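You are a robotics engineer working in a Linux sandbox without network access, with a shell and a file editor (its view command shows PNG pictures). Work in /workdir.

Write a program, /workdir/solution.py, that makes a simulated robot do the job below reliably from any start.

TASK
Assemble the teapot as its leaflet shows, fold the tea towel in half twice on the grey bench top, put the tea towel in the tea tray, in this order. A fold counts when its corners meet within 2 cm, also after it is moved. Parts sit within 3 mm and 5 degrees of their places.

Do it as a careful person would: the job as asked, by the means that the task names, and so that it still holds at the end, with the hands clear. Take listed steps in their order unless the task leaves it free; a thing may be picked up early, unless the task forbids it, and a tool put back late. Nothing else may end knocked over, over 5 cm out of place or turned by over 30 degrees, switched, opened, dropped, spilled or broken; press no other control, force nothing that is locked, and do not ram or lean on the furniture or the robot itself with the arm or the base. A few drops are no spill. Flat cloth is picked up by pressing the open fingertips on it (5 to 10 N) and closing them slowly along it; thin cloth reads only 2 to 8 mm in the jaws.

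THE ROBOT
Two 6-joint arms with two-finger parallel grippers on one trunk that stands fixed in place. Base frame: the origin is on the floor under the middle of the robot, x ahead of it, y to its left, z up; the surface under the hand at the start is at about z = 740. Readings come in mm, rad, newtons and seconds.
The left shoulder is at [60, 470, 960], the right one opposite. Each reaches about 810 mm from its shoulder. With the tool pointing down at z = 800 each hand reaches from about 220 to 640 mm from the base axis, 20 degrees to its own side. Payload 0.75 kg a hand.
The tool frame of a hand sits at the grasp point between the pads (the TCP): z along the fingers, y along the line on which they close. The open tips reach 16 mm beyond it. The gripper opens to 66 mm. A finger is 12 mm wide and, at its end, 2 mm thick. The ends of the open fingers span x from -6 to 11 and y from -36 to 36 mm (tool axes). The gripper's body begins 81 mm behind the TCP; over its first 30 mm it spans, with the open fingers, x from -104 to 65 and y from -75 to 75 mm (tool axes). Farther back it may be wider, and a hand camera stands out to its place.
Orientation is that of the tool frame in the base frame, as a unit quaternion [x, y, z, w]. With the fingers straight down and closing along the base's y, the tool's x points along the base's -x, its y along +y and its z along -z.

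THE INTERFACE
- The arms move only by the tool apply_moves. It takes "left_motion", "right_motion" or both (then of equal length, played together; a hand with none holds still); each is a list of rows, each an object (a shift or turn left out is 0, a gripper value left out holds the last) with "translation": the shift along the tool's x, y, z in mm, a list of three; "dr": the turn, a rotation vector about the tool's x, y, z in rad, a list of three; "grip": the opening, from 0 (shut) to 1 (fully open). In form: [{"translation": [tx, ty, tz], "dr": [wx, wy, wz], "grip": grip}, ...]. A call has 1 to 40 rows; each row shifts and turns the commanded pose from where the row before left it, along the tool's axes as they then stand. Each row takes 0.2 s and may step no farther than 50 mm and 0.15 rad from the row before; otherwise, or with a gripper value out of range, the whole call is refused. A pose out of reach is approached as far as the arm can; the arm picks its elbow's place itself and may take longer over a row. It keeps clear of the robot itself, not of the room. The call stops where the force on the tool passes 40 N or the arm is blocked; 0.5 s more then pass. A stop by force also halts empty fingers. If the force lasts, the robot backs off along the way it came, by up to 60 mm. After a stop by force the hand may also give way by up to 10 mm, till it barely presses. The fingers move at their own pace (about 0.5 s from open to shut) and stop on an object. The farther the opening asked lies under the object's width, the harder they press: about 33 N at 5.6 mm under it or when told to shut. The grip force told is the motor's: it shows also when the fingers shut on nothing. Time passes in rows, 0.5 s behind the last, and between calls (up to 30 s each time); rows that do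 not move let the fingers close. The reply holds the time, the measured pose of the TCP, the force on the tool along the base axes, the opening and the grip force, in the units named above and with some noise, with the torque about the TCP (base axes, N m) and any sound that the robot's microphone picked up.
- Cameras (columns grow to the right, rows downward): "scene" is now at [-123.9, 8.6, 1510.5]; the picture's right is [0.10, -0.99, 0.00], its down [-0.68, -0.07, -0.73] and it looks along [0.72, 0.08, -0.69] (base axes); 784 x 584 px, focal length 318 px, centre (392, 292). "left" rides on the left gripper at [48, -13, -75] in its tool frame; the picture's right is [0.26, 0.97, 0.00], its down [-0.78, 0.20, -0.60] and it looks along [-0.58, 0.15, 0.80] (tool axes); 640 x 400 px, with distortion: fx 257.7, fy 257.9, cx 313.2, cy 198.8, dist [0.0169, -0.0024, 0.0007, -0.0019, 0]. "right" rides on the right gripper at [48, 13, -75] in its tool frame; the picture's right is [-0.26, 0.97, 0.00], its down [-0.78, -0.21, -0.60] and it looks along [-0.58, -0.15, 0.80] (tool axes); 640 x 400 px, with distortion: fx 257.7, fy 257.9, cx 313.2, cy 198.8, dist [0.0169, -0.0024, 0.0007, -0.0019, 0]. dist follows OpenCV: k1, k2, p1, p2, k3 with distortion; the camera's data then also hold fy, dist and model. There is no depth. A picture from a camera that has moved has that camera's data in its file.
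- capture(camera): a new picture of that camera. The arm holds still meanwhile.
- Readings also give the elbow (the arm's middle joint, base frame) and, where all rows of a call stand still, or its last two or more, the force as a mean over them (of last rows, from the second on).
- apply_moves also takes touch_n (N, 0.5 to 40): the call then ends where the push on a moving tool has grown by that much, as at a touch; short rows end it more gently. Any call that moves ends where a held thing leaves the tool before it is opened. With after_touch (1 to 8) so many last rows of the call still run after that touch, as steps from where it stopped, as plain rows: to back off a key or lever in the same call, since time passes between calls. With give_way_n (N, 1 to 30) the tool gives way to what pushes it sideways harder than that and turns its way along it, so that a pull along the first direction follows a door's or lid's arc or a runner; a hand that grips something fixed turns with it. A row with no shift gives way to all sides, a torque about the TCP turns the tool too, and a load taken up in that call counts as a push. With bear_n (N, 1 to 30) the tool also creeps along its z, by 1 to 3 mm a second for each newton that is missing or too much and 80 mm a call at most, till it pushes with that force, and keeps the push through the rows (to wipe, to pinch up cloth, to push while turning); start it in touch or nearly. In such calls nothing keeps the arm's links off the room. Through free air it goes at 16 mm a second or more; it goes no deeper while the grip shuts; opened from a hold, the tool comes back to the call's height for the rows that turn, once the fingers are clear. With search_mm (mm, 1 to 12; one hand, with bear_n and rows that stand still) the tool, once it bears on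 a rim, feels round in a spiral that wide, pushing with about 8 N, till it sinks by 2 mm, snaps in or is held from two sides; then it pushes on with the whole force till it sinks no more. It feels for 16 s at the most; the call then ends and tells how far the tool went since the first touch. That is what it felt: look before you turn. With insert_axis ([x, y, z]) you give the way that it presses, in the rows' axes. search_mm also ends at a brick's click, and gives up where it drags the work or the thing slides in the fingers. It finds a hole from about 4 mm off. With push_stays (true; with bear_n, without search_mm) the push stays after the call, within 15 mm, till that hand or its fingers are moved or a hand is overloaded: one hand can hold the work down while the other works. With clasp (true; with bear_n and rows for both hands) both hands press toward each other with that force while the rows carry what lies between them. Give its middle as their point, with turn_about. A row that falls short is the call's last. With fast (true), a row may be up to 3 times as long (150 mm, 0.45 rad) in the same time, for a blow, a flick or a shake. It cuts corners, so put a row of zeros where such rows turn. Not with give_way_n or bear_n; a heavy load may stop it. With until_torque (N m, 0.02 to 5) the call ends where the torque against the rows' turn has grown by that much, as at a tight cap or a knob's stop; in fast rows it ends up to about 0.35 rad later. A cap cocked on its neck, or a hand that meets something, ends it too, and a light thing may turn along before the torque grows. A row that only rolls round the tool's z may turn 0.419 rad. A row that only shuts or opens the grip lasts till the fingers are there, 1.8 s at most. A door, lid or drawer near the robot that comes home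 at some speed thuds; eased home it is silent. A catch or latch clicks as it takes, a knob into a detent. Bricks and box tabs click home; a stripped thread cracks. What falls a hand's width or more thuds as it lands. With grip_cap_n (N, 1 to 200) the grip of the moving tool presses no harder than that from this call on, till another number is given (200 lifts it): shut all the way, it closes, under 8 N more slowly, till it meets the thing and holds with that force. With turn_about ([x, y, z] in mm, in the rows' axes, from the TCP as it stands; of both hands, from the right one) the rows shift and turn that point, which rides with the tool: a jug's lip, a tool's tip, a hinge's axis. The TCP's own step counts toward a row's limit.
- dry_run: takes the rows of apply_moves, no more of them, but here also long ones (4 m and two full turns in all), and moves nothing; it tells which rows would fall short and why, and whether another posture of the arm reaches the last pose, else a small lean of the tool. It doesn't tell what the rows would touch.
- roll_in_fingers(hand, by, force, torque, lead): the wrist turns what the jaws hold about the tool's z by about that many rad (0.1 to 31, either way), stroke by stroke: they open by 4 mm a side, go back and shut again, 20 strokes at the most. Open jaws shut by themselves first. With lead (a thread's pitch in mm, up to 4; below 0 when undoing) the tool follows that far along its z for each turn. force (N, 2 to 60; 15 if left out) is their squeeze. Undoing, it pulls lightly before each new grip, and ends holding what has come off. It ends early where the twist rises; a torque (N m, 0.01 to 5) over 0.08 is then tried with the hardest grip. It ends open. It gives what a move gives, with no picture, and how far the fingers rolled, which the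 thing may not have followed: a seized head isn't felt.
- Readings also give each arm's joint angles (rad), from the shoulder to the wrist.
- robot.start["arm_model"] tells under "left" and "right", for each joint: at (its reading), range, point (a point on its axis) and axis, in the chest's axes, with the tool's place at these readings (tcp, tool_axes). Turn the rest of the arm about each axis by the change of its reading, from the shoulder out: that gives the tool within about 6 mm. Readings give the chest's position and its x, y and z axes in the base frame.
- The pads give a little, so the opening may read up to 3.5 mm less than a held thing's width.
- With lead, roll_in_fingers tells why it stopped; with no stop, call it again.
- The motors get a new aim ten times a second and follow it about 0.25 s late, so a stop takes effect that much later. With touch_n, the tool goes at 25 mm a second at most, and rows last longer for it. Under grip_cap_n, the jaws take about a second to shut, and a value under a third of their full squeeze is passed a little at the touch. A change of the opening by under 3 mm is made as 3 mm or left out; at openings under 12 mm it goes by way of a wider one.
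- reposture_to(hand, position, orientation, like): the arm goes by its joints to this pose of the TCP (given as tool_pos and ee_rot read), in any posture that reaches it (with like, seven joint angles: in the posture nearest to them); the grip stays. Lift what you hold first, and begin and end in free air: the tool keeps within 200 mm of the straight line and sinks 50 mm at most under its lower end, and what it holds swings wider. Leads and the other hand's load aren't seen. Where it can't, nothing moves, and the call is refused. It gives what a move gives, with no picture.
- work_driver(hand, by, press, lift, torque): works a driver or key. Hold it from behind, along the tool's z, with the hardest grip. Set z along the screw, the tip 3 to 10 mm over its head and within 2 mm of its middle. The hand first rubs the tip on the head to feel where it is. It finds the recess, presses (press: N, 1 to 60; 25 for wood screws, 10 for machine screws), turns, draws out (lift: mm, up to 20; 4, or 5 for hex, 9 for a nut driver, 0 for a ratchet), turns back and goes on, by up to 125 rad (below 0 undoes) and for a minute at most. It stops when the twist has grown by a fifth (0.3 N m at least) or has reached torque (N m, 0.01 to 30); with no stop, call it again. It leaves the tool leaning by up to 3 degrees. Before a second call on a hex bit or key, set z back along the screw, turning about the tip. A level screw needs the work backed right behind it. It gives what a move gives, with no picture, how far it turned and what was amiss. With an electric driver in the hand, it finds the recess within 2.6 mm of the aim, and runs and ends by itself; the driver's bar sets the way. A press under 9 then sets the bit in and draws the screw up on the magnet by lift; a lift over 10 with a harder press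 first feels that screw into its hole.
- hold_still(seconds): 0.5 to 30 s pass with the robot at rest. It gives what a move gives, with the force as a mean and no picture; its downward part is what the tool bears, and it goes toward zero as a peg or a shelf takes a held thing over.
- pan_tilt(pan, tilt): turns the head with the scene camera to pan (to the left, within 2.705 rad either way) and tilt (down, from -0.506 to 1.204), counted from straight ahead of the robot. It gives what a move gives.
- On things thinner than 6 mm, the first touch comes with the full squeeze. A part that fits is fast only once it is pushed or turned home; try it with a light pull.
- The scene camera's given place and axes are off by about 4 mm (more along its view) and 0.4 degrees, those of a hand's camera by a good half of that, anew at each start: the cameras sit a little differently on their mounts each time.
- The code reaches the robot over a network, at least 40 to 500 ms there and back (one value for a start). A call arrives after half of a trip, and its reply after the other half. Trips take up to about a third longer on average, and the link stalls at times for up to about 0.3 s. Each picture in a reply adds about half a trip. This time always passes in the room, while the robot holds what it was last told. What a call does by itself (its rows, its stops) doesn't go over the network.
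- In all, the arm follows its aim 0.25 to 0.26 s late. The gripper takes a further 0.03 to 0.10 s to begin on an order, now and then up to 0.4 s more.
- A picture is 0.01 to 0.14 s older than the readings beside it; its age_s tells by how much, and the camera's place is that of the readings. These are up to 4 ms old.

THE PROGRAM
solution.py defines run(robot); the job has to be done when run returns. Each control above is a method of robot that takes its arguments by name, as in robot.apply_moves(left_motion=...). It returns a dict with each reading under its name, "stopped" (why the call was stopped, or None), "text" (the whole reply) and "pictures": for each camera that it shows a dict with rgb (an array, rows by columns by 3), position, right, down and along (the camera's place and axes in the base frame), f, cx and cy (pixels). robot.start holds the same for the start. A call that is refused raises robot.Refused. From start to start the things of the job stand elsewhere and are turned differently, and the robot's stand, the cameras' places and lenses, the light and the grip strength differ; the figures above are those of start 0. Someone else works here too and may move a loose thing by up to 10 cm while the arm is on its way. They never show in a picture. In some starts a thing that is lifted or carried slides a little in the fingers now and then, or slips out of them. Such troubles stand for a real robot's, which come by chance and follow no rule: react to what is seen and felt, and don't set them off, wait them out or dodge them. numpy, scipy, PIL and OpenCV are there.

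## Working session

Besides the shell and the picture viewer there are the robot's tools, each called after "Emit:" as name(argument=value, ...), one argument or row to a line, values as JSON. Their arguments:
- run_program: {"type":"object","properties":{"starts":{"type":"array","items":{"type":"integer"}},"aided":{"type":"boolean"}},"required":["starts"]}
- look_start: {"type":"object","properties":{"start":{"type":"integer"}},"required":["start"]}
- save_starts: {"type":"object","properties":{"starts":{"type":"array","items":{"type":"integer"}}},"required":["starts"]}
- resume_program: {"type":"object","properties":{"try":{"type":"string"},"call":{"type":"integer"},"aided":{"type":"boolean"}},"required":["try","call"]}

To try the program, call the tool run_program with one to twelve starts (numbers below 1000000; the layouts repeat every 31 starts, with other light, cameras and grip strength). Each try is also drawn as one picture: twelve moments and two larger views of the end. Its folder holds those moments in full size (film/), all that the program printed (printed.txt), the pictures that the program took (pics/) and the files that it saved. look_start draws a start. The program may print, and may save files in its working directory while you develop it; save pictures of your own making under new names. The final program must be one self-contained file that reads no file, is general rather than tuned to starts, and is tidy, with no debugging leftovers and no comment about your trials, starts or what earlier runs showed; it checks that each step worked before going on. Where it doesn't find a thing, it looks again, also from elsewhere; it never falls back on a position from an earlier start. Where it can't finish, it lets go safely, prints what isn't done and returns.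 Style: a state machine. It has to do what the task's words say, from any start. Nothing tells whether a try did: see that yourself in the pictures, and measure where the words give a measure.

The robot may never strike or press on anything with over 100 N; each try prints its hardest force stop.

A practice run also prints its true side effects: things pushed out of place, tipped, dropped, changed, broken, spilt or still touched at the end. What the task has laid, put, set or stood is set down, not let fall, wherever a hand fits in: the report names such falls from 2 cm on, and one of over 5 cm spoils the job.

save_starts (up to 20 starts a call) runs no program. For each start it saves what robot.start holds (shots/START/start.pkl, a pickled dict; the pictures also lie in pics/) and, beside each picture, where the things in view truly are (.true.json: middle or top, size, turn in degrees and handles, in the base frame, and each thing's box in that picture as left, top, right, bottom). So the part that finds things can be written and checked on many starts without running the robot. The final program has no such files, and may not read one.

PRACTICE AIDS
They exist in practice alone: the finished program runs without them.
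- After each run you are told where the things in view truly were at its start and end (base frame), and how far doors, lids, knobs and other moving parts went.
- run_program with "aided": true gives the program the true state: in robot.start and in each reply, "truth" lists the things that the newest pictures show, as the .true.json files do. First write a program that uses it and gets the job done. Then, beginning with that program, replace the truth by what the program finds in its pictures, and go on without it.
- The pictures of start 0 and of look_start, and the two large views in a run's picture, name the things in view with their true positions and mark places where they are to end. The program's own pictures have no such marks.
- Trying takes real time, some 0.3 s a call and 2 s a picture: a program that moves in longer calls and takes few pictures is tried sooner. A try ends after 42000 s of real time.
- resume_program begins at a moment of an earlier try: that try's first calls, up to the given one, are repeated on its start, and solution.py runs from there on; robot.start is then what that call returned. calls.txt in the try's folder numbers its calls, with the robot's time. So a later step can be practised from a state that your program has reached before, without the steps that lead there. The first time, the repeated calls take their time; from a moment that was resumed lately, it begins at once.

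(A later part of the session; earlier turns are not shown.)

```bash
cd /workdir; cat > src/00_head.py <<'E'
"""Assemble the teapot, fold the tea towel twice and lay it in the tea tray.

Lengths are in mm and angles in rad, in the robot's base frame unless said otherwise.
"""
import cv2
import numpy as np
from scipy.optimize import least_squares
from scipy.spatial.transform import Rotation

DEG = np.pi / 180
BENCH = 740.0
UP = np.array([0.0, 0.0, 1.0])


class StepFailed(Exception):
    """A step did not come out as it should."""


def rot(vector):
    return Rotation.from_rotvec(vector).as_matrix()


def rot_y(angle):
    c, s = np.cos(angle), np.sin(angle)
    return np.array([[c, 0, s], [0, 1, 0], [-s, 0, c]])


def rot_z(angle):
    c, s = np.cos(angle), np.sin(angle)
    return np.array([[c, -s, 0], [s, c, 0], [0, 0, 1]])


def rotvec(matrix):
    return Rotation.from_matrix(matrix).as_rotvec()


def length(vector):
    return np.linalg.norm(vector, axis=-1)


def unit(vector):
    return vector / (length(vector)[..., None] + 1e-12)


def at_height(point, z):
    return np.array([point[0], point[1], z], float)


def bearing(vector):
    return np.arctan2(vector[1], vector[0])


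def direction(angle):
    return np.array([np.cos(angle), np.sin(angle), 0.0])


def wrap(angle, period=2 * np.pi):
    return (angle + period / 2) % period - period / 2
E
cat > src/10_arm.py <<'E'
# ---------------------------------------------------------------- arms

UPPER_ARM, FOREARM, HAND = 305.85, 300.0, 199.7
MAX_OPENING = 66.0
FINGERTIP = np.array([4.5, 0.0, 16.0])
TOOL_DOWN = np.diag([-1.0, 1.0, -1.0])
CAMERA_MOUNT = {"left": ([47.72, -12.53, -76.33], [-0.5437, -0.4186, 1.2640]),
                "right": ([48.93, 12.48, -74.88], [-0.4482, -0.5821, 1.7588])}


class Arm:
    """Kinematics, calibration and friction state of one arm. A pose is (point, axes)."""

    def __init__(self, side):
        self.side = side
        self.sign = 1 if side == "left" else -1
        self.shoulder = np.array([60.0, 470.0 * self.sign, 960.0])
        self.mount = (np.array(CAMERA_MOUNT[side][0]), rot(CAMERA_MOUNT[side][1]))
        self.joints = np.zeros(6)   # as the motors read them
        self.offset = np.zeros(6)   # true angle minus reading
        self.slack = np.zeros(6)    # where each aim stands in its friction band, -1 to 1
        self.opening = MAX_OPENING
        self.force = np.zeros(3)

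    def chain(self, q):
        """Elbow, wrist, TCP and tool axes at the joint angles q."""
        upper = rot_z(q[0]) @ rot_y(q[1])
        fore = upper @ rot_y(q[2])
        axes = fore @ rot_z(q[3]) @ rot_y(q[4]) @ rot_z(q[5])
        elbow = self.shoulder + UPPER_ARM * upper[:, 2]
        wrist = elbow + FOREARM * fore[:, 2]
        return elbow, wrist, wrist + HAND * axes[:, 2], axes

    def forward(self, q):
        return self.chain(q)[2:]

    def inverse(self, pose):
        point, axes = pose
        wrist = point - HAND * axes[:, 2] - self.shoulder
        cosine = (wrist @ wrist - UPPER_ARM ** 2 - FOREARM ** 2) / (2 * UPPER_ARM * FOREARM)
        elbow = np.arccos(np.clip(cosine, -1, 1))
        waist = bearing(wrist)
        shoulder = (np.arctan2(length(wrist[:2]), wrist[2])
                    - np.arctan2(FOREARM * np.sin(elbow), UPPER_ARM + FOREARM * np.cos(elbow)))
        rest = (rot_z(waist) @ rot_y(shoulder + elbow)).T @ axes
        twist = wrap(np.arctan2(rest[1, 2], rest[0, 2]), np.pi)
        rest = rot_z(-twist) @ rest
        return np.array([waist, shoulder, elbow, twist,
                         np.arctan2(rest[0, 2], rest[2, 2]), np.arctan2(rest[1, 0], rest[1, 1])])

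    def reaches(self, pose):
        """Whether the pose keeps clear of the joints' ends and of a straight elbow or wrist."""
        q = self.inverse(pose) / DEG
        return q[1] < 77 and 28 < q[2] < 158 and abs(q[3]) < 75 and 12 < q[4] < 115 and abs(q[5]) < 166

    @property
    def pose(self):
        return self.forward(self.joints + self.offset)

    def facing(self, point, lean=0.0, roll=0.0):
        """Tool axes pointing down at a point, leaning away from the shoulder."""
        return rot_z(bearing(point - self.shoulder)) @ rot_y(-lean) @ rot_z(roll) @ TOOL_DOWN

    @staticmethod
    def friction(q):
        """Sag under gravity and half the width of the friction band, for each joint."""
        fore, hand = np.sin(q[1] + q[2]), np.sin(q[1] + q[2] + q[4])
        load = np.sin(q[1]) + 0.76 * fore + 0.19 * hand
        sag = np.array([0, 14.2 * load, 9.2 * fore, 0, 5.2 * hand, 0])
        band = np.array([2.2, 4.3 + 6.6 * abs(load), 5.5, 2.1, 2.6, 2.1])
        return sag / 1000, band / 1000

    def aim(self, q, slack):
        sag, band = self.friction(q)
        return q - sag + slack * band

    def aims(self, path):
        """Joint aims that take the tool along the path, beginning with the present aim."""
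        q, slack = self.joints, self.slack
        aims = [self.aim(q, slack)]
        for index, pose in enumerate(path):
            goal = self.inverse(pose) - self.offset
            ahead = np.clip(slack + (goal - q) / 0.0005, -1, 1)
            if index == 0:
                aims.append(self.aim(q, slack + 0.8 * (ahead - slack)))
            q, slack = goal, ahead
            aims.append(self.aim(q, slack))
        return np.array(aims)

    def read(self, reply, aim=None):
        """Take in the readings, and work out where the last aim stands in the friction band."""
        side = self.side
        axes = Rotation.from_quat(reply[side + "_ee_rot"]).as_matrix()
        self.joints = self.inverse((np.array(reply[side + "_tool_pos"]), axes))
        self.opening = reply[side + "_gripper_width"]
        self.force = np.array(reply[side + "_ft_force"])
        if aim is not None:
            sag, band = self.friction(self.joints)
            self.slack = np.clip((aim - self.joints + sag) / band, -1, 1)

    def line(self, goal, step=30.0, start=None, count=None):
        """Poses along a straight line; the hand turns the way that its wrist allows."""
        point, axes = start = start or self.pose
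        change = self.inverse(goal) - self.inverse(start)
        yaw = rotvec(goal[1] @ axes.T)[2]
        yaw += 2 * np.pi * np.round((change[0] - change[5] - yaw) / (2 * np.pi))
        rest = rotvec(rot_z(-yaw) @ goal[1] @ axes.T)
        turn = abs(yaw) + length(rest)
        count = count or int(np.ceil(max(length(goal[0] - point) / step, turn / min(0.12, step / 150), 1)))
        return [(point + (goal[0] - point) * t, rot_z(yaw * t) @ rot(rest * t) @ axes)
                for t in np.arange(1, count + 1) / count]


def rows_between(poses):
    return [{"translation": (a[1].T @ (b[0] - a[0])).tolist(), "dr": rotvec(a[1].T @ b[1]).tolist()}
            for a, b in zip(poses, poses[1:])]


class Rig:
    """The robot's motions, in true poses."""

    def __init__(self, robot):
        self.robot = robot
        self.left, self.right = self.arms = Arm("left"), Arm("right")
        for arm in self.arms:
            arm.read(robot.start)

    def play(self, rows, aims=None, **options):
        """One call of apply_moves. Returns whether it ended at a touch that was asked for."""
        reply = self.robot.apply_moves(**{arm.side + "_motion": rows[arm] for arm in rows}, **options)
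        dbg_reply(reply, rows, options)  #DBG
        stopped = reply["stopped"]
        for arm in self.arms:
            arm.read(reply, (aims or {}).get(arm))
            if stopped and arm in rows:
                arm.read(reply, arm.joints)
        if stopped and "as much as was asked" not in stopped:
            raise StepFailed(stopped)
        return bool(stopped)

    def follow(self, paths, rest=2, **options):
        """Move the arms together along paths of equal length, then let them come to rest."""
        aims = {arm: arm.aims(path) for arm, path in paths.items()}
        parts = 1
        for arm in aims:
            rows = rows_between([arm.forward(q) for q in aims[arm]])
            parts = np.maximum(parts, [max(length(np.array(row["translation"])) / 46,
                                           length(np.array(row["dr"])) / 0.14) for row in rows])
        rows = {}
        for arm, coarse in aims.items():
            fine = [coarse[0]]
            for a, b, n in zip(coarse, coarse[1:], np.ceil(parts).astype(int)):
                fine += [a + (b - a) * (k + 1) / n for k in range(n)]
            aims[arm] = fine[1:] + fine[-1:] * rest
            rows[arm] = rows_between([arm.forward(q) for q in fine]) + [{}] * rest
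        for first in range(0, len(rows[arm]), 40):
            batch = slice(first, first + 40)
            if self.play({arm: rows[arm][batch] for arm in rows},
                         {arm: aims[arm][batch][-1] for arm in rows}, **options):
                return True
        return False

    def move(self, arm, *poses, step=30.0, **options):
        """Move one arm in straight lines through the poses."""
        path = [arm.pose]
        for pose in poses:
            path += arm.line(pose, step, path[-1])
        return self.follow({arm: path[1:]}, **options)

    def shift(self, arm, by, **options):
        point, axes = arm.pose
        return self.move(arm, (point + by, axes), **options)

    def settle(self, arm, pose, tolerance=1.0, step=15.0):
        """Move to the pose and correct until the readings agree with it."""
        for _ in range(5):
            self.move(arm, pose, step=step)
            if length(arm.pose[0] - pose[0]) < tolerance:
                break

    def grip(self, arms, *openings, **options):
        """Take the jaws through these openings, in mm."""
        rows = [{"grip": float(np.clip(opening / MAX_OPENING, 0, 1))} for opening in openings] + [{}]
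        self.play({arm: rows for arm in arms}, **options)
E
cat > dev/dbg.py <<'E'
import pickle, time
np.set_printoptions(precision=1, suppress=True, linewidth=220)
_LOG = []
_ST = {"t": 0.0, "n": 0, "truth": {}, "dump": []}


def dbg(*a):
    line = f"[{_ST['n']} {_ST['t']:.0f}] " + " ".join(f"{x:.2f}" if isinstance(x, (float, np.floating)) else str(x) for x in a)
    with open("log.txt", "a") as f:
        f.write(line + "\n")


def dbg_reply(r, rows, options):
    x = [l for l in r["text"].split("\n") if not l.startswith(("t:", "left_", "right_", "chest", "head")) and "joints allow" not in l and "as much as was asked" not in l]
    if x:
        dbg("TEXT", x)


def truth(name):
    return _ST["truth"].get(name)


def dbg_true(name):
    t = truth(name)
    if t is None:
        return ""
    if "own_corners" in t:
        c = np.array(t["own_corners"])
        d = lambda i, j: round(float(np.linalg.norm(c[i] - c[j])))
        return f"TRUE {c.astype(int).tolist()} top {t['top_z']} open {t['lies_open']} d01 {d(0,1)} d23 {d(2,3)} d03 {d(0,3)} d12 {d(1,2)} d02 {d(0,2)} d13 {d(1,3)} " + str({k: v for k, v in t.items() if k not in ('name', 'corners', 'own_corners', 'top_z', 'lies_open', 'centre')})
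    return f"TRUE {t.get('centre', t.get('top'))} z {t.get('foot_top_z')} tilt {t.get('tilt')}"


class Spy:
    def __init__(self, robot):
        self._r = robot
        self.start = robot.start
        self.Refused = robot.Refused
        self._note(robot.start)

    def _note(self, r):
        if r.get("t") is not None:
            _ST["t"] = r["t"]
        for t in r.get("truth") or []:
            _ST["truth"][t["name"].split()[-1] if t["name"] != "tea tray" else "teatray"] = t

    def __getattr__(self, name):
        def call(**k):
            r = getattr(self._r, name)(**k)
            _ST["n"] += 1
            self._note(r)
            return r
        return call
E
cat > build.py <<'E'
import sys,glob
# build.py final | dev [main file]
mode=sys.argv[1];out=[]
files=sorted(glob.glob('src/*.py'))
for f in files:
    s=open(f).read()
    if mode=='final': s=''.join(l for l in s.splitlines(True) if '#DBG' not in l)
    out.append(s.rstrip('\n')+'\n')
    if mode!='final' and f.endswith('00_head.py'): out.append(open('dev/dbg.py').read())
if len(sys.argv)>2: out.append(open(sys.argv[2]).read())
open('dev/sol.py' if mode=='lib' else 'solution.py','w').write('\n\n'.join(out))
E
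cat > dev/cloth1.py <<'E'
OFFS={435:([-0.64,-0.46,0.68,1.69,-1.29,0.2],[0.82,-0.25,0.73,-1.53,-1.56,2.85]),385:([0.36,-0.09,0.0,-0.71,-0.08,1.86],[1.34,0.82,-1.13,-3.78,1.11,2.3]),
386:([0.2,-0.0,-0.11,-0.41,0.18,-2.23],[-1.71,0.02,-0.28,4.69,0.2,-1.85]),413:([-1.05,0.43,-0.96,2.2,2.05,-1.28],[-0.82,-0.76,1.62,2.27,-2.86,0.71])}
def pinch_axes(arm,p,closing,extra=()):
    best=None
    for lean in np.arange(0,46,5)*DEG:
        for h in (bearing(closing)+np.pi/2,bearing(closing)-np.pi/2):
            A=rot_z(h)@rot_y(-lean)@TOOL_DOWN
            if abs(wrap(h-bearing(p-arm.shoulder)))<np.pi/2 and all(arm.reaches((q-A@FINGERTIP,A)) for q in (p,*extra)): return A
    raise StepFailed('reach')
def run(robot):
    robot=Spy(robot);g=Rig(robot);L,R=g.arms
    key=int(truth('towel')['centre'][0]);o=OFFS[key]
    L.offset=np.array(o[0])*DEG*[-1,1,1,-1,1,-1];R.offset=np.array(o[1])*DEG
    def look(tag,*c):
        for n in c: robot.capture(camera=n)
        robot.capture(camera='scene');dbg(tag,L.opening,R.opening,dbg_true('towel'));return np.array(truth('towel')['own_corners'])
    def park(a):
        p=np.array([300,a.sign*520,1000.]);g.move(a,(at_height(a.pose[0],950),a.pose[1]),(p,a.facing(p)))
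    tip=lambda p,A:(p-A@FINGERTIP,A)
    def pinch(P,w):
        for a,(p,A) in P.items():
            g.grip([a],w);g.move(a,tip(at_height(p,930),A),tip(at_height(p,775),A));g.settle(a,tip(at_height(p,762),A),1.5)
            g.move(a,tip(at_height(p,725),A),step=4,touch_n=4);dbg('touch',a.pose[0]+A@FINGERTIP-p,a.force)
        g.play({a:[{}]*5+[{'grip':x/66} for x in np.linspace(w-4,0,7)]+[{}] for a in P},bear_n=7)
        for a,(p,A) in P.items(): dbg('closed',a.pose[0]+A@FINGERTIP-p,a.force,a.opening)
    def carry(P,offs,turn=None):
        g.follow({a:[tip(at_height(p,740)+d,A if turn is None else turn[i]@A) for i,d in enumerate(offs)] for a,(p,A) in P.items()})
    seg=lambda a,b,n:[a+(b-a)*t for t in np.arange(1,n+1)/n]
    park(L);park(R)
    c=look('start');m=c.mean(0);u=unit(c[1]+c[2]-c[0]-c[3]);v=unit(c[2]+c[3]-c[0]-c[1]);u[2]=v[2]=0
    if key in(435,385):
        P={a:(m+v*s,pinch_axes(a,m+v*s,u)) for a,s in((L,120),(R,-120))}
        pinch(P,36);look('pinched','left')
        carry(P,seg(0*UP,165*UP,14));look('lifted','left')
        carry(P,seg(165*UP,165*UP+30*u,4)+seg(165*UP+30*u,140*UP+20*u,4)+[140*np.cos(t)*UP+(20-140*np.sin(t))*u+UP*12*np.sin(t) for t in np.linspace(0,np.pi/2,20)[1:]]);look('laid','left')
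    else:
        e=(c[1]+c[2])/2-u*12
        P={a:(e+v*s,pinch_axes(a,e+v*s,u)) for a,s in((L,125),(R,-125))}
        pinch(P,36);look('pinched','left')
        T=np.linspace(0,np.pi,31)[1:];arc=[(135*np.cos(t)-135)*u+UP*(115*np.sin(t)+12*t/np.pi) for t in T]
        carry(P,arc[:15]);look('lifted','left');carry(P,arc[15:]);look('laid','left')
    g.grip(P,20,30,40);look('opened','left')
    g.follow({a:a.line((a.pose[0]+UP*100,a.pose[1]),count=8) for a in P});look('clear','left');park(L);park(R)
    c=look('fold1')
    m=np.array(truth('towel')['centre']);v=unit(c[2]+c[3]-c[0]-c[1]);v[2]=0;u=np.cross(v,UP)
    a=L if m[1]>0 else R
    P={a:(m,pinch_axes(a,m,v))};pinch(P,44);look('pinched',a.side)
    carry(P,seg(0*UP,120*UP,10));look('lifting',a.side);carry(P,seg(120*UP,230*UP,10));look('lifted',a.side)
    d=v*a.sign
    carry(P,seg(230*UP,230*UP-60*d,6)+seg(230*UP-60*d,200*UP-55*d,4)+[200*np.cos(t)*UP+(200*np.sin(t)-55)*d+UP*15*np.sin(t) for t in np.linspace(0,np.pi/2,24)[1:]]);look('laid',a.side)
    g.grip(P,30,40,50);g.shift(a,UP*100,step=12);look('clear',a.side);park(a);look('fold2')
E
python3 build.py dev dev/cloth1.py
```

```text
(no output)
```

Emit:
run_program(
  starts=[0,9],
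  aided=true,
)

```text
start 0: the program ran to its end; ended at 120 s after 58 calls; force stops 0; side effects: none; picture: runs/007_start0/film.png
truly, at the start (base frame, mm): teapot warmer base middle [519.0, 439.0, 746.0], turned -9.0 degrees; candle dish middle [668.0, -109.0, 746.0], turned -111.0 degrees; tealight middle [694.0, -316.0, 748.0], turned 129.0 degrees; warmer ring middle [609.0, 590.0, 762.0], turned -161.0 degrees; enamel teapot middle [327.0, 484.0, 786.0], turned -103.0 degrees; tea strainer middle [490.0, 689.0, 773.0], turned -99.0 degrees; teapot lid middle [632.0, 94.0, 756.0], turned 110.0 degrees; tea towel middle [435.0, 151.0, 741.0], its own corners [[286.0, -54.0, 742.0], [568.0, -56.0, 741.0], [577.0, 347.0, 741.0], [295.0, 349.0, 744.0]], 100% lying open; grey bench top top [600.0, 150.0, 740.0], turned -90.0 degrees; tray top [435.0, -213.0, 746.0], turned -91.0 degrees
truly, at the end (base frame, mm): teapot warmer base middle [519.0, 439.0, 746.0], turned -9.0 degrees; candle dish middle [668.0, -109.0, 746.0], turned -111.0 degrees; tealight middle [694.0, -316.0, 748.0], turned 129.0 degrees; warmer ring middle [609.0, 590.0, 762.0], turned -161.0 degrees; enamel teapot middle [327.0, 484.0, 786.0], turned -103.0 degrees; tea strainer middle [490.0, 689.0, 773.0], turned -99.0 degrees; teapot lid middle [632.0, 94.0, 756.0], turned 110.0 degrees; tea towel middle [452.0, 233.0, 752.0], its own corners [[412.0, 141.0, 741.0], [512.0, 134.0, 750.0], [514.0, 149.0, 742.0], [416.0, 153.0, 745.0]], 27% lying open; grey bench top top [600.0, 150.0, 740.0], turned -90.0 degrees; tray top [435.0, -213.0, 746.0], turned -91.0 degrees; tea tray middle [435.0, -213.0, 749.0], turned -91.0 degrees

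start 9: the program ran to its end; ended at 132 s after 63 calls; force stops 0; side effects: none; picture: runs/007_start9/film.png
truly, at the start (base frame, mm): teapot warmer base middle [526.0, 275.0, 746.0], turned -172.0 degrees; candle dish middle [643.0, -465.0, 746.0], turned -85.0 degrees; tealight middle [607.0, -210.0, 748.0], turned 31.0 degrees; warmer ring middle [685.0, 412.0, 762.0], turned 33.0 degrees; enamel teapot middle [358.0, 295.0, 786.0], turned -101.0 degrees; tea strainer middle [504.0, 442.0, 773.0], turned -16.0 degrees; teapot lid middle [631.0, -320.0, 756.0], turned 115.0 degrees; tea towel middle [413.0, -59.0, 741.0], its own corners [[260.0, -260.0, 741.0], [541.0, -269.0, 741.0], [559.0, 133.0, 741.0], [278.0, 142.0, 744.0]], 100% lying open; grey bench top top [600.0, -50.0, 740.0], turned -90.0 degrees; tray top [384.0, -427.0, 746.0], turned -96.0 degrees; tea tray middle [384.0, -427.0, 749.0], turned -96.0 degrees
truly, at the end (base frame, mm): teapot warmer base middle [526.0, 275.0, 746.0], turned -172.0 degrees; candle dish middle [643.0, -465.0, 746.0], turned -85.0 degrees; tealight middle [607.0, -210.0, 748.0], turned 31.0 degrees; warmer ring middle [685.0, 412.0, 762.0], turned 33.0 degrees; enamel teapot middle [358.0, 295.0, 786.0], turned -101.0 degrees; tea strainer middle [504.0, 442.0, 773.0], turned -16.0 degrees; teapot lid middle [631.0, -320.0, 756.0], turned 115.0 degrees; tea towel middle [327.0, -152.0, 758.0], its own corners [[321.0, -64.0, 741.0], [326.0, -108.0, 749.0], [216.0, -123.0, 747.0], [363.0, -55.0, 742.0]], 26% lying open; grey bench top top [600.0, -50.0, 740.0], turned -90.0 degrees; tray top [384.0, -427.0, 746.0], turned -96.0 degrees; tea tray middle [384.0, -427.0, 749.0],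 turned -96.0 degrees
```

```bash
cd /workdir; cat runs/007_start*/log.txt | cut -c1-230
```

```text
[3 6] start 66.00 66.00 TRUE [[286, -54, 742], [568, -56, 741], [577, 347, 741], [295, 349, 744]] top 744.0 open 1.0 d01 282 d23 282 d03 403 d12 403 d02 495 d13 488 {}
[9 21] touch [-0.8 -0.2 -0. ] [-1.5 -0.4  5.9]
[16 37] touch [-0.4 -0.4 19.5] [-3.9 -3.2  0.1]
[17 42] closed [ 1.2 -2.3  0.1] [-1.3  1.4  7.5] 0.00
[17 42] closed [ 5.6 12.2 -0.4] [-1.5 -2.4  9.8] 0.00
[19 42] pinched 0.00 0.00 TRUE [[299, -42, 741], [566, -58, 741], [592, 344, 741], [312, 338, 743]] top 757.0 open 0.99 d01 267 d23 280 d03 380 d12 403 d02 485 d13 470 {}
[22 46] lifted 0.00 0.00 TRUE [[288, -44, 741], [567, -61, 741], [593, 341, 741], [312, 346, 743]] top 753.0 open 1.0 d01 280 d23 281 d03 391 d12 403 d02 491 d13 480 {}
[25 54] laid 0.00 0.00 TRUE [[288, -44, 741], [567, -61, 741], [593, 341, 741], [312, 346, 743]] top 753.0 open 1.0 d01 280 d23 281 d03 391 d12 403 d02 491 d13 480 {}
[28 57] opened 40.00 40.00 TRUE [[288, -44, 741], [567, -61, 741], [593, 341, 741], [312, 346, 743]] top 753.0 open 1.0 d01 280 d23 281 d03 391 d12 403 d02 491 d13 480 {}
[31 60] clear 40.00 40.00 TRUE [[288, -44, 741], [567, -61, 741], [593, 341, 741], [312, 346, 743]] top 753.0 open 1.0 d01 280 d23 281 d03 391 d12 403 d02 491 d13 480 {}
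[34 72] fold1 40.00 40.00 TRUE [[288, -44, 741], [567, -61, 741], [593, 341, 741], [312, 346, 743]] top 753.0 open 1.0 d01 280 d23 281 d03 391 d12 403 d02 491 d13 480 {}
[40 87] touch [ 0.4 -0.6  1.6] [ 0.5 -0.7  5.2]
[41 92] closed [ 4.2 -3.6  2. ] [-2.4  0.8  6.9] 1.90
[43 92] pinched 1.90 40.00 TRUE [[289, -31, 741], [567, -52, 741], [593, 317, 741], [316, 326, 743]] top 773.0 open 0.93 d01 279 d23 277 d03 358 d12 370 d02 462 d13 454 {}
[46 96] lifting 1.90 40.00 TRUE [[286, 50, 741], [567, 37, 741], [590, 239, 741], [316, 246, 744]] top 868.0 open 0.55 d01 281 d23 274 d03 198 d12 203 d02 358 d13 327 {}
[49 100] lifted 1.90 40.00 TRUE [[391, 168, 745], [502, 121, 756], [505, 132, 765], [400, 165, 760]] top 986.0 open 0.13 d01 121 d23 110 d03 18 d12 15 d02 121 d13 111 {}
[52 109] laid 1.90 40.00 TRUE [[412, 141, 741], [512, 134, 750], [514, 150, 742], [416, 153, 745]] top 792.0 open 0.26 d01 101 d23 98 d03 13 d12 18 d02 102 d13 98 {}
[56 115] clear 49.90 40.00 TRUE [[412, 141, 741], [512, 134, 750], [514, 149, 742], [416, 153, 745]] top 791.0 open 0.27 d01 101 d23 98 d03 13 d12 17 d02 102 d13 98 {}
[58 120] fold2 49.90 40.00 TRUE [[412, 141, 741], [512, 134, 750], [514, 149, 742], [416, 153, 745]] top 791.0 open 0.27 d01 101 d23 98 d03 13 d12 17 d02 102 d13 98 {}
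[3 8] start 66.00 66.00 TRUE [[260, -260, 741], [541, -269, 741], [559, 133, 741], [278, 142, 744]] top 744.0 open 1.0 d01 281 d23 281 d03 402 d12 402 d02 494 d13 488 {}
[11 26] touch [-1.1  0.1 13.6] [-2.6  1.5 -1.2]
[19 44] touch [ 0.4  0.4 -0.5] [0.1 0.5 3.1]
[20 54] closed [  4.9 -18.4   1.5] [-4.7  4.1 10.5] 4.20
[20 54] closed [ 3.9  1.5 -0.5] [-3.3 -2.1  7.2] 2.30
[22 54] pinched 4.20 2.30 TRUE [[283, -261, 741], [562, -241, 741], [581, 94, 749], [323, 141, 743]] top 759.0 open 0.91 d01 280 d23 262 d03 404 d12 336 d02 464 d13 451 {}
[25 59] lifted 4.00 2.30 TRUE [[282, -261, 741], [436, -188, 854], [441, 93, 843], [315, 141, 744]] top 879.0 open 0.48 d01 204 d23 167 d03 403 d12 281 d02 401 d13 367 {}
[28 64] laid 3.90 2.30 TRUE [[282, -261, 741], [291, -217, 744], [307, 119, 744], [315, 140, 741]] top 777.0 open 0.5 d01 45 d23 23 d03 402 d12 336 d02 381 d13 358 {}
[31 67] opened 39.90 40.30 TRUE [[282, -262, 741], [301, -235, 744], [319, 114, 744], [315, 140, 741]] top 762.0 open 0.51 d01 33 d23 26 d03 403 d12 349 d02 378 d13 375 {}
[34 70] clear 39.90 40.30 TRUE [[282, -262, 741], [301, -235, 744], [318, 114, 744], [315, 140, 741]] top 761.0 open 0.51 d01 33 d23 26 d03 403 d12 349 d02 378 d13 375 {}
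[37 82] fold1 39.90 40.30 TRUE [[282, -262, 741], [301, -235, 744], [318, 114, 744], [315, 140, 741]] top 761.0 open 0.51 d01 33 d23 26 d03 403 d12 349 d02 378 d13 375 {}
[45 100] touch [-0.2  0.6 -2.3] [ 1.2 -0.2  5.3]
[46 105] closed [ 2.3  3.7 -2.3] [-2.8 -3.7  8.9] 2.10
[48 105] pinched 39.90 2.10 TRUE [[278, -241, 741], [296, -222, 744], [313, 100, 744], [316, 133, 741]] top 767.0 open 0.45 d01 26 d23 33 d03 376 d12 322 d02 343 d13 356 {}
[51 109] lifting 39.90 2.00 TRUE [[272, -191, 741], [289, -171, 744], [292, 37, 744], [299, 69, 741]] top 871.0 open 0.31 d01 26 d23 33 d03 261 d12 208 d02 229 d13 240 {}
[54 113] lifted 39.90 2.00 TRUE [[324, -96, 741], [325, -78, 793], [293, -21, 795], [378, -32, 757]] top 987.0 open 0.12 d01 55 d23 94 d03 85 d12 65 d02 97 d13 79 {}
[57 122] laid 39.90 2.10 TRUE [[321, -64, 741], [326, -109, 749], [216, -123, 747], [363, -55, 741]] top 798.0 open 0.25 d01 46 d23 162 d03 43 d12 111 d02 121 d13 66 {}
[61 127] clear 39.90 50.10 TRUE [[321, -64, 741], [326, -108, 749], [216, -123, 747], [363, -55, 742]] top 797.0 open 0.26 d01 45 d23 162 d03 43 d12 111 d02 121 d13 65 {}
[63 132] fold2 39.90 50.10 TRUE [[321, -64, 741], [326, -108, 749], [216, -123, 747], [363, -55, 742]] top 797.0 open 0.26 d01 45 d23 162 d03 43 d12 111 d02 121 d13 65 {}
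```

```bash
cd /workdir && ls && ls src dev runs && cat build.py
```

```text
build.py
dev
pics
runs
shots
solution.py
src
start0
tab.py
dev:
ba.pkl
ba.py
cam.py
cloth1.py
crop.py
dbg.py
errfit.py
fing1.py
fing2.py
lib0.py
lib1.py
mont.py
ov.py
sheet.py

runs:
002_start1
004_start1
005_start0
005_start1
005_start2
005_start9
006_start0
006_start1
006_start2
007_start0
007_start9

src:
00_head.py
10_arm.py
import sys,glob
# build.py final | dev [main file]
mode=sys.argv[1];out=[]
files=sorted(glob.glob('src/*.py'))
for f in files:
    s=open(f).read()
    if mode=='final': s=''.join(l for l in s.splitlines(True) if '#DBG' not in l)
    out.append(s.rstrip('\n')+'\n')
    if mode!='final' and f.endswith('00_head.py'): out.append(open('dev/dbg.py').read())
if len(sys.argv)>2: out.append(open(sys.argv[2]).read())
open('dev/sol.py' if mode=='lib' else 'solution.py','w').write('\n\n'.join(out))
```

```bash
cd /workdir && cat src/00_head.py src/10_arm.py
```

```text
"""Assemble the teapot, fold the tea towel twice and lay it in the tea tray.

Lengths are in mm and angles in rad, in the robot's base frame unless said otherwise.
"""
import cv2
import numpy as np
from scipy.optimize import least_squares
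from scipy.spatial.transform import Rotation

DEG = np.pi / 180
BENCH = 740.0
UP = np.array([0.0, 0.0, 1.0])


class StepFailed(Exception):
    """A step did not come out as it should."""


def rot(vector):
    return Rotation.from_rotvec(vector).as_matrix()


def rot_y(angle):
    c, s = np.cos(angle), np.sin(angle)
    return np.array([[c, 0, s], [0, 1, 0], [-s, 0, c]])


def rot_z(angle):
    c, s = np.cos(angle), np.sin(angle)
    return np.array([[c, -s, 0], [s, c, 0], [0, 0, 1]])


def rotvec(matrix):
    return Rotation.from_matrix(matrix).as_rotvec()


def length(vector):
    return np.linalg.norm(vector, axis=-1)


def unit(vector):
    return vector / (length(vector)[..., None] + 1e-12)


def at_height(point, z):
    return np.array([point[0], point[1], z], float)


def bearing(vector):
    return np.arctan2(vector[1], vector[0])


def direction(angle):
    return np.array([np.cos(angle), np.sin(angle), 0.0])


def wrap(angle, period=2 * np.pi):
    return (angle + period / 2) % period - period / 2
# ---------------------------------------------------------------- arms

UPPER_ARM, FOREARM, HAND = 305.85, 300.0, 199.7
MAX_OPENING = 66.0
FINGERTIP = np.array([4.5, 0.0, 16.0])
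TOOL_DOWN = np.diag([-1.0, 1.0, -1.0])
CAMERA_MOUNT = {"left": ([47.72, -12.53, -76.33], [-0.5437, -0.4186, 1.2640]),
                "right": ([48.93, 12.48, -74.88], [-0.4482, -0.5821, 1.7588])}


class Arm:
    """Kinematics, calibration and friction state of one arm. A pose is (point, axes)."""

    def __init__(self, side):
        self.side = side
        self.sign = 1 if side == "left" else -1
        self.shoulder = np.array([60.0, 470.0 * self.sign, 960.0])
        self.mount = (np.array(CAMERA_MOUNT[side][0]), rot(CAMERA_MOUNT[side][1]))
        self.joints = np.zeros(6)   # as the motors read them
        self.offset = np.zeros(6)   # true angle minus reading
        self.slack = np.zeros(6)    # where each aim stands in its friction band, -1 to 1
        self.opening = MAX_OPENING
        self.force = np.zeros(3)

    def chain(self, q):
        """Elbow, wrist, TCP and tool axes at the joint angles q."""
        upper = rot_z(q[0]) @ rot_y(q[1])
        fore = upper @ rot_y(q[2])
        axes = fore @ rot_z(q[3]) @ rot_y(q[4]) @ rot_z(q[5])
        elbow = self.shoulder + UPPER_ARM * upper[:, 2]
        wrist = elbow + FOREARM * fore[:, 2]
        return elbow, wrist, wrist + HAND * axes[:, 2], axes

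    def forward(self, q):
        return self.chain(q)[2:]

    def inverse(self, pose):
        point, axes = pose
        wrist = point - HAND * axes[:, 2] - self.shoulder
        cosine = (wrist @ wrist - UPPER_ARM ** 2 - FOREARM ** 2) / (2 * UPPER_ARM * FOREARM)
        elbow = np.arccos(np.clip(cosine, -1, 1))
        waist = bearing(wrist)
        shoulder = (np.arctan2(length(wrist[:2]), wrist[2])
                    - np.arctan2(FOREARM * np.sin(elbow), UPPER_ARM + FOREARM * np.cos(elbow)))
        rest = (rot_z(waist) @ rot_y(shoulder + elbow)).T @ axes
        twist = wrap(np.arctan2(rest[1, 2], rest[0, 2]), np.pi)
        rest = rot_z(-twist) @ rest
        return np.array([waist, shoulder, elbow, twist,
                         np.arctan2(rest[0, 2], rest[2, 2]), np.arctan2(rest[1, 0], rest[1, 1])])

    def reaches(self, pose):
        """Whether the pose keeps clear of the joints' ends and of a straight elbow or wrist."""
        q = self.inverse(pose) / DEG
        return q[1] < 77 and 28 < q[2] < 158 and abs(q[3]) < 75 and 12 < q[4] < 115 and abs(q[5]) < 166

    @property
    def pose(self):
        return self.forward(self.joints + self.offset)

    def facing(self, point, lean=0.0, roll=0.0):
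        """Tool axes pointing down at a point, leaning away from the shoulder."""
        return rot_z(bearing(point - self.shoulder)) @ rot_y(-lean) @ rot_z(roll) @ TOOL_DOWN

    @staticmethod
    def friction(q):
        """Sag under gravity and half the width of the friction band, for each joint."""
        fore, hand = np.sin(q[1] + q[2]), np.sin(q[1] + q[2] + q[4])
        load = np.sin(q[1]) + 0.76 * fore + 0.19 * hand
        sag = np.array([0, 14.2 * load, 9.2 * fore, 0, 5.2 * hand, 0])
        band = np.array([2.2, 4.3 + 6.6 * abs(load), 5.5, 2.1, 2.6, 2.1])
        return sag / 1000, band / 1000

    def aim(self, q, slack):
        sag, band = self.friction(q)
        return q - sag + slack * band

    def aims(self, path):
        """Joint aims that take the tool along the path, beginning with the present aim."""
        q, slack = self.joints, self.slack
        aims = [self.aim(q, slack)]
        for index, pose in enumerate(path):
            goal = self.inverse(pose) - self.offset
            ahead = np.clip(slack + (goal - q) / 0.0005, -1, 1)
            if index == 0:
                aims.append(self.aim(q, slack + 0.8 * (ahead - slack)))
            q, slack = goal, ahead
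            aims.append(self.aim(q, slack))
        return np.array(aims)

    def read(self, reply, aim=None):
        """Take in the readings, and work out where the last aim stands in the friction band."""
        side = self.side
        axes = Rotation.from_quat(reply[side + "_ee_rot"]).as_matrix()
        self.joints = self.inverse((np.array(reply[side + "_tool_pos"]), axes))
        self.opening = reply[side + "_gripper_width"]
        self.force = np.array(reply[side + "_ft_force"])
        if aim is not None:
            sag, band = self.friction(self.joints)
            self.slack = np.clip((aim - self.joints + sag) / band, -1, 1)

    def line(self, goal, step=30.0, start=None, count=None):
        """Poses along a straight line; the hand turns the way that its wrist allows."""
        point, axes = start = start or self.pose
        change = self.inverse(goal) - self.inverse(start)
        yaw = rotvec(goal[1] @ axes.T)[2]
        yaw += 2 * np.pi * np.round((change[0] - change[5] - yaw) / (2 * np.pi))
        rest = rotvec(rot_z(-yaw) @ goal[1] @ axes.T)
        turn = abs(yaw) + length(rest)
        count = count or int(np.ceil(max(length(goal[0] - point) / step, turn / min(0.12, step / 150), 1)))
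        return [(point + (goal[0] - point) * t, rot_z(yaw * t) @ rot(rest * t) @ axes)
                for t in np.arange(1, count + 1) / count]


def rows_between(poses):
    return [{"translation": (a[1].T @ (b[0] - a[0])).tolist(), "dr": rotvec(a[1].T @ b[1]).tolist()}
            for a, b in zip(poses, poses[1:])]


class Rig:
    """The robot's motions, in true poses."""

    def __init__(self, robot):
        self.robot = robot
        self.left, self.right = self.arms = Arm("left"), Arm("right")
        for arm in self.arms:
            arm.read(robot.start)

    def play(self, rows, aims=None, **options):
        """One call of apply_moves. Returns whether it ended at a touch that was asked for."""
        reply = self.robot.apply_moves(**{arm.side + "_motion": rows[arm] for arm in rows}, **options)
        dbg_reply(reply, rows, options)  #DBG
        stopped = reply["stopped"]
        for arm in self.arms:
            arm.read(reply, (aims or {}).get(arm))
            if stopped and arm in rows:
                arm.read(reply, arm.joints)
        if stopped and "as much as was asked" not in stopped:
            raise StepFailed(stopped)
        return bool(stopped)

    def follow(self, paths, rest=2, **options):
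        """Move the arms together along paths of equal length, then let them come to rest."""
        aims = {arm: arm.aims(path) for arm, path in paths.items()}
        parts = 1
        for arm in aims:
            rows = rows_between([arm.forward(q) for q in aims[arm]])
            parts = np.maximum(parts, [max(length(np.array(row["translation"])) / 46,
                                           length(np.array(row["dr"])) / 0.14) for row in rows])
        rows = {}
        for arm, coarse in aims.items():
            fine = [coarse[0]]
            for a, b, n in zip(coarse, coarse[1:], np.ceil(parts).astype(int)):
                fine += [a + (b - a) * (k + 1) / n for k in range(n)]
            aims[arm] = fine[1:] + fine[-1:] * rest
            rows[arm] = rows_between([arm.forward(q) for q in fine]) + [{}] * rest
        for first in range(0, len(rows[arm]), 40):
            batch = slice(first, first + 40)
            if self.play({arm: rows[arm][batch] for arm in rows},
                         {arm: aims[arm][batch][-1] for arm in rows}, **options):
                return True
        return False

    def move(self, arm, *poses, step=30.0, **options):
        """Move one arm in straight lines through the poses."""
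        path = [arm.pose]
        for pose in poses:
            path += arm.line(pose, step, path[-1])
        return self.follow({arm: path[1:]}, **options)

    def shift(self, arm, by, **options):
        point, axes = arm.pose
        return self.move(arm, (point + by, axes), **options)

    def settle(self, arm, pose, tolerance=1.0, step=15.0):
        """Move to the pose and correct until the readings agree with it."""
        for _ in range(5):
            self.move(arm, pose, step=step)
            if length(arm.pose[0] - pose[0]) < tolerance:
                break

    def grip(self, arms, *openings, **options):
        """Take the jaws through these openings, in mm."""
        rows = [{"grip": float(np.clip(opening / MAX_OPENING, 0, 1))} for opening in openings] + [{}]
        self.play({arm: rows for arm in arms}, **options)
```

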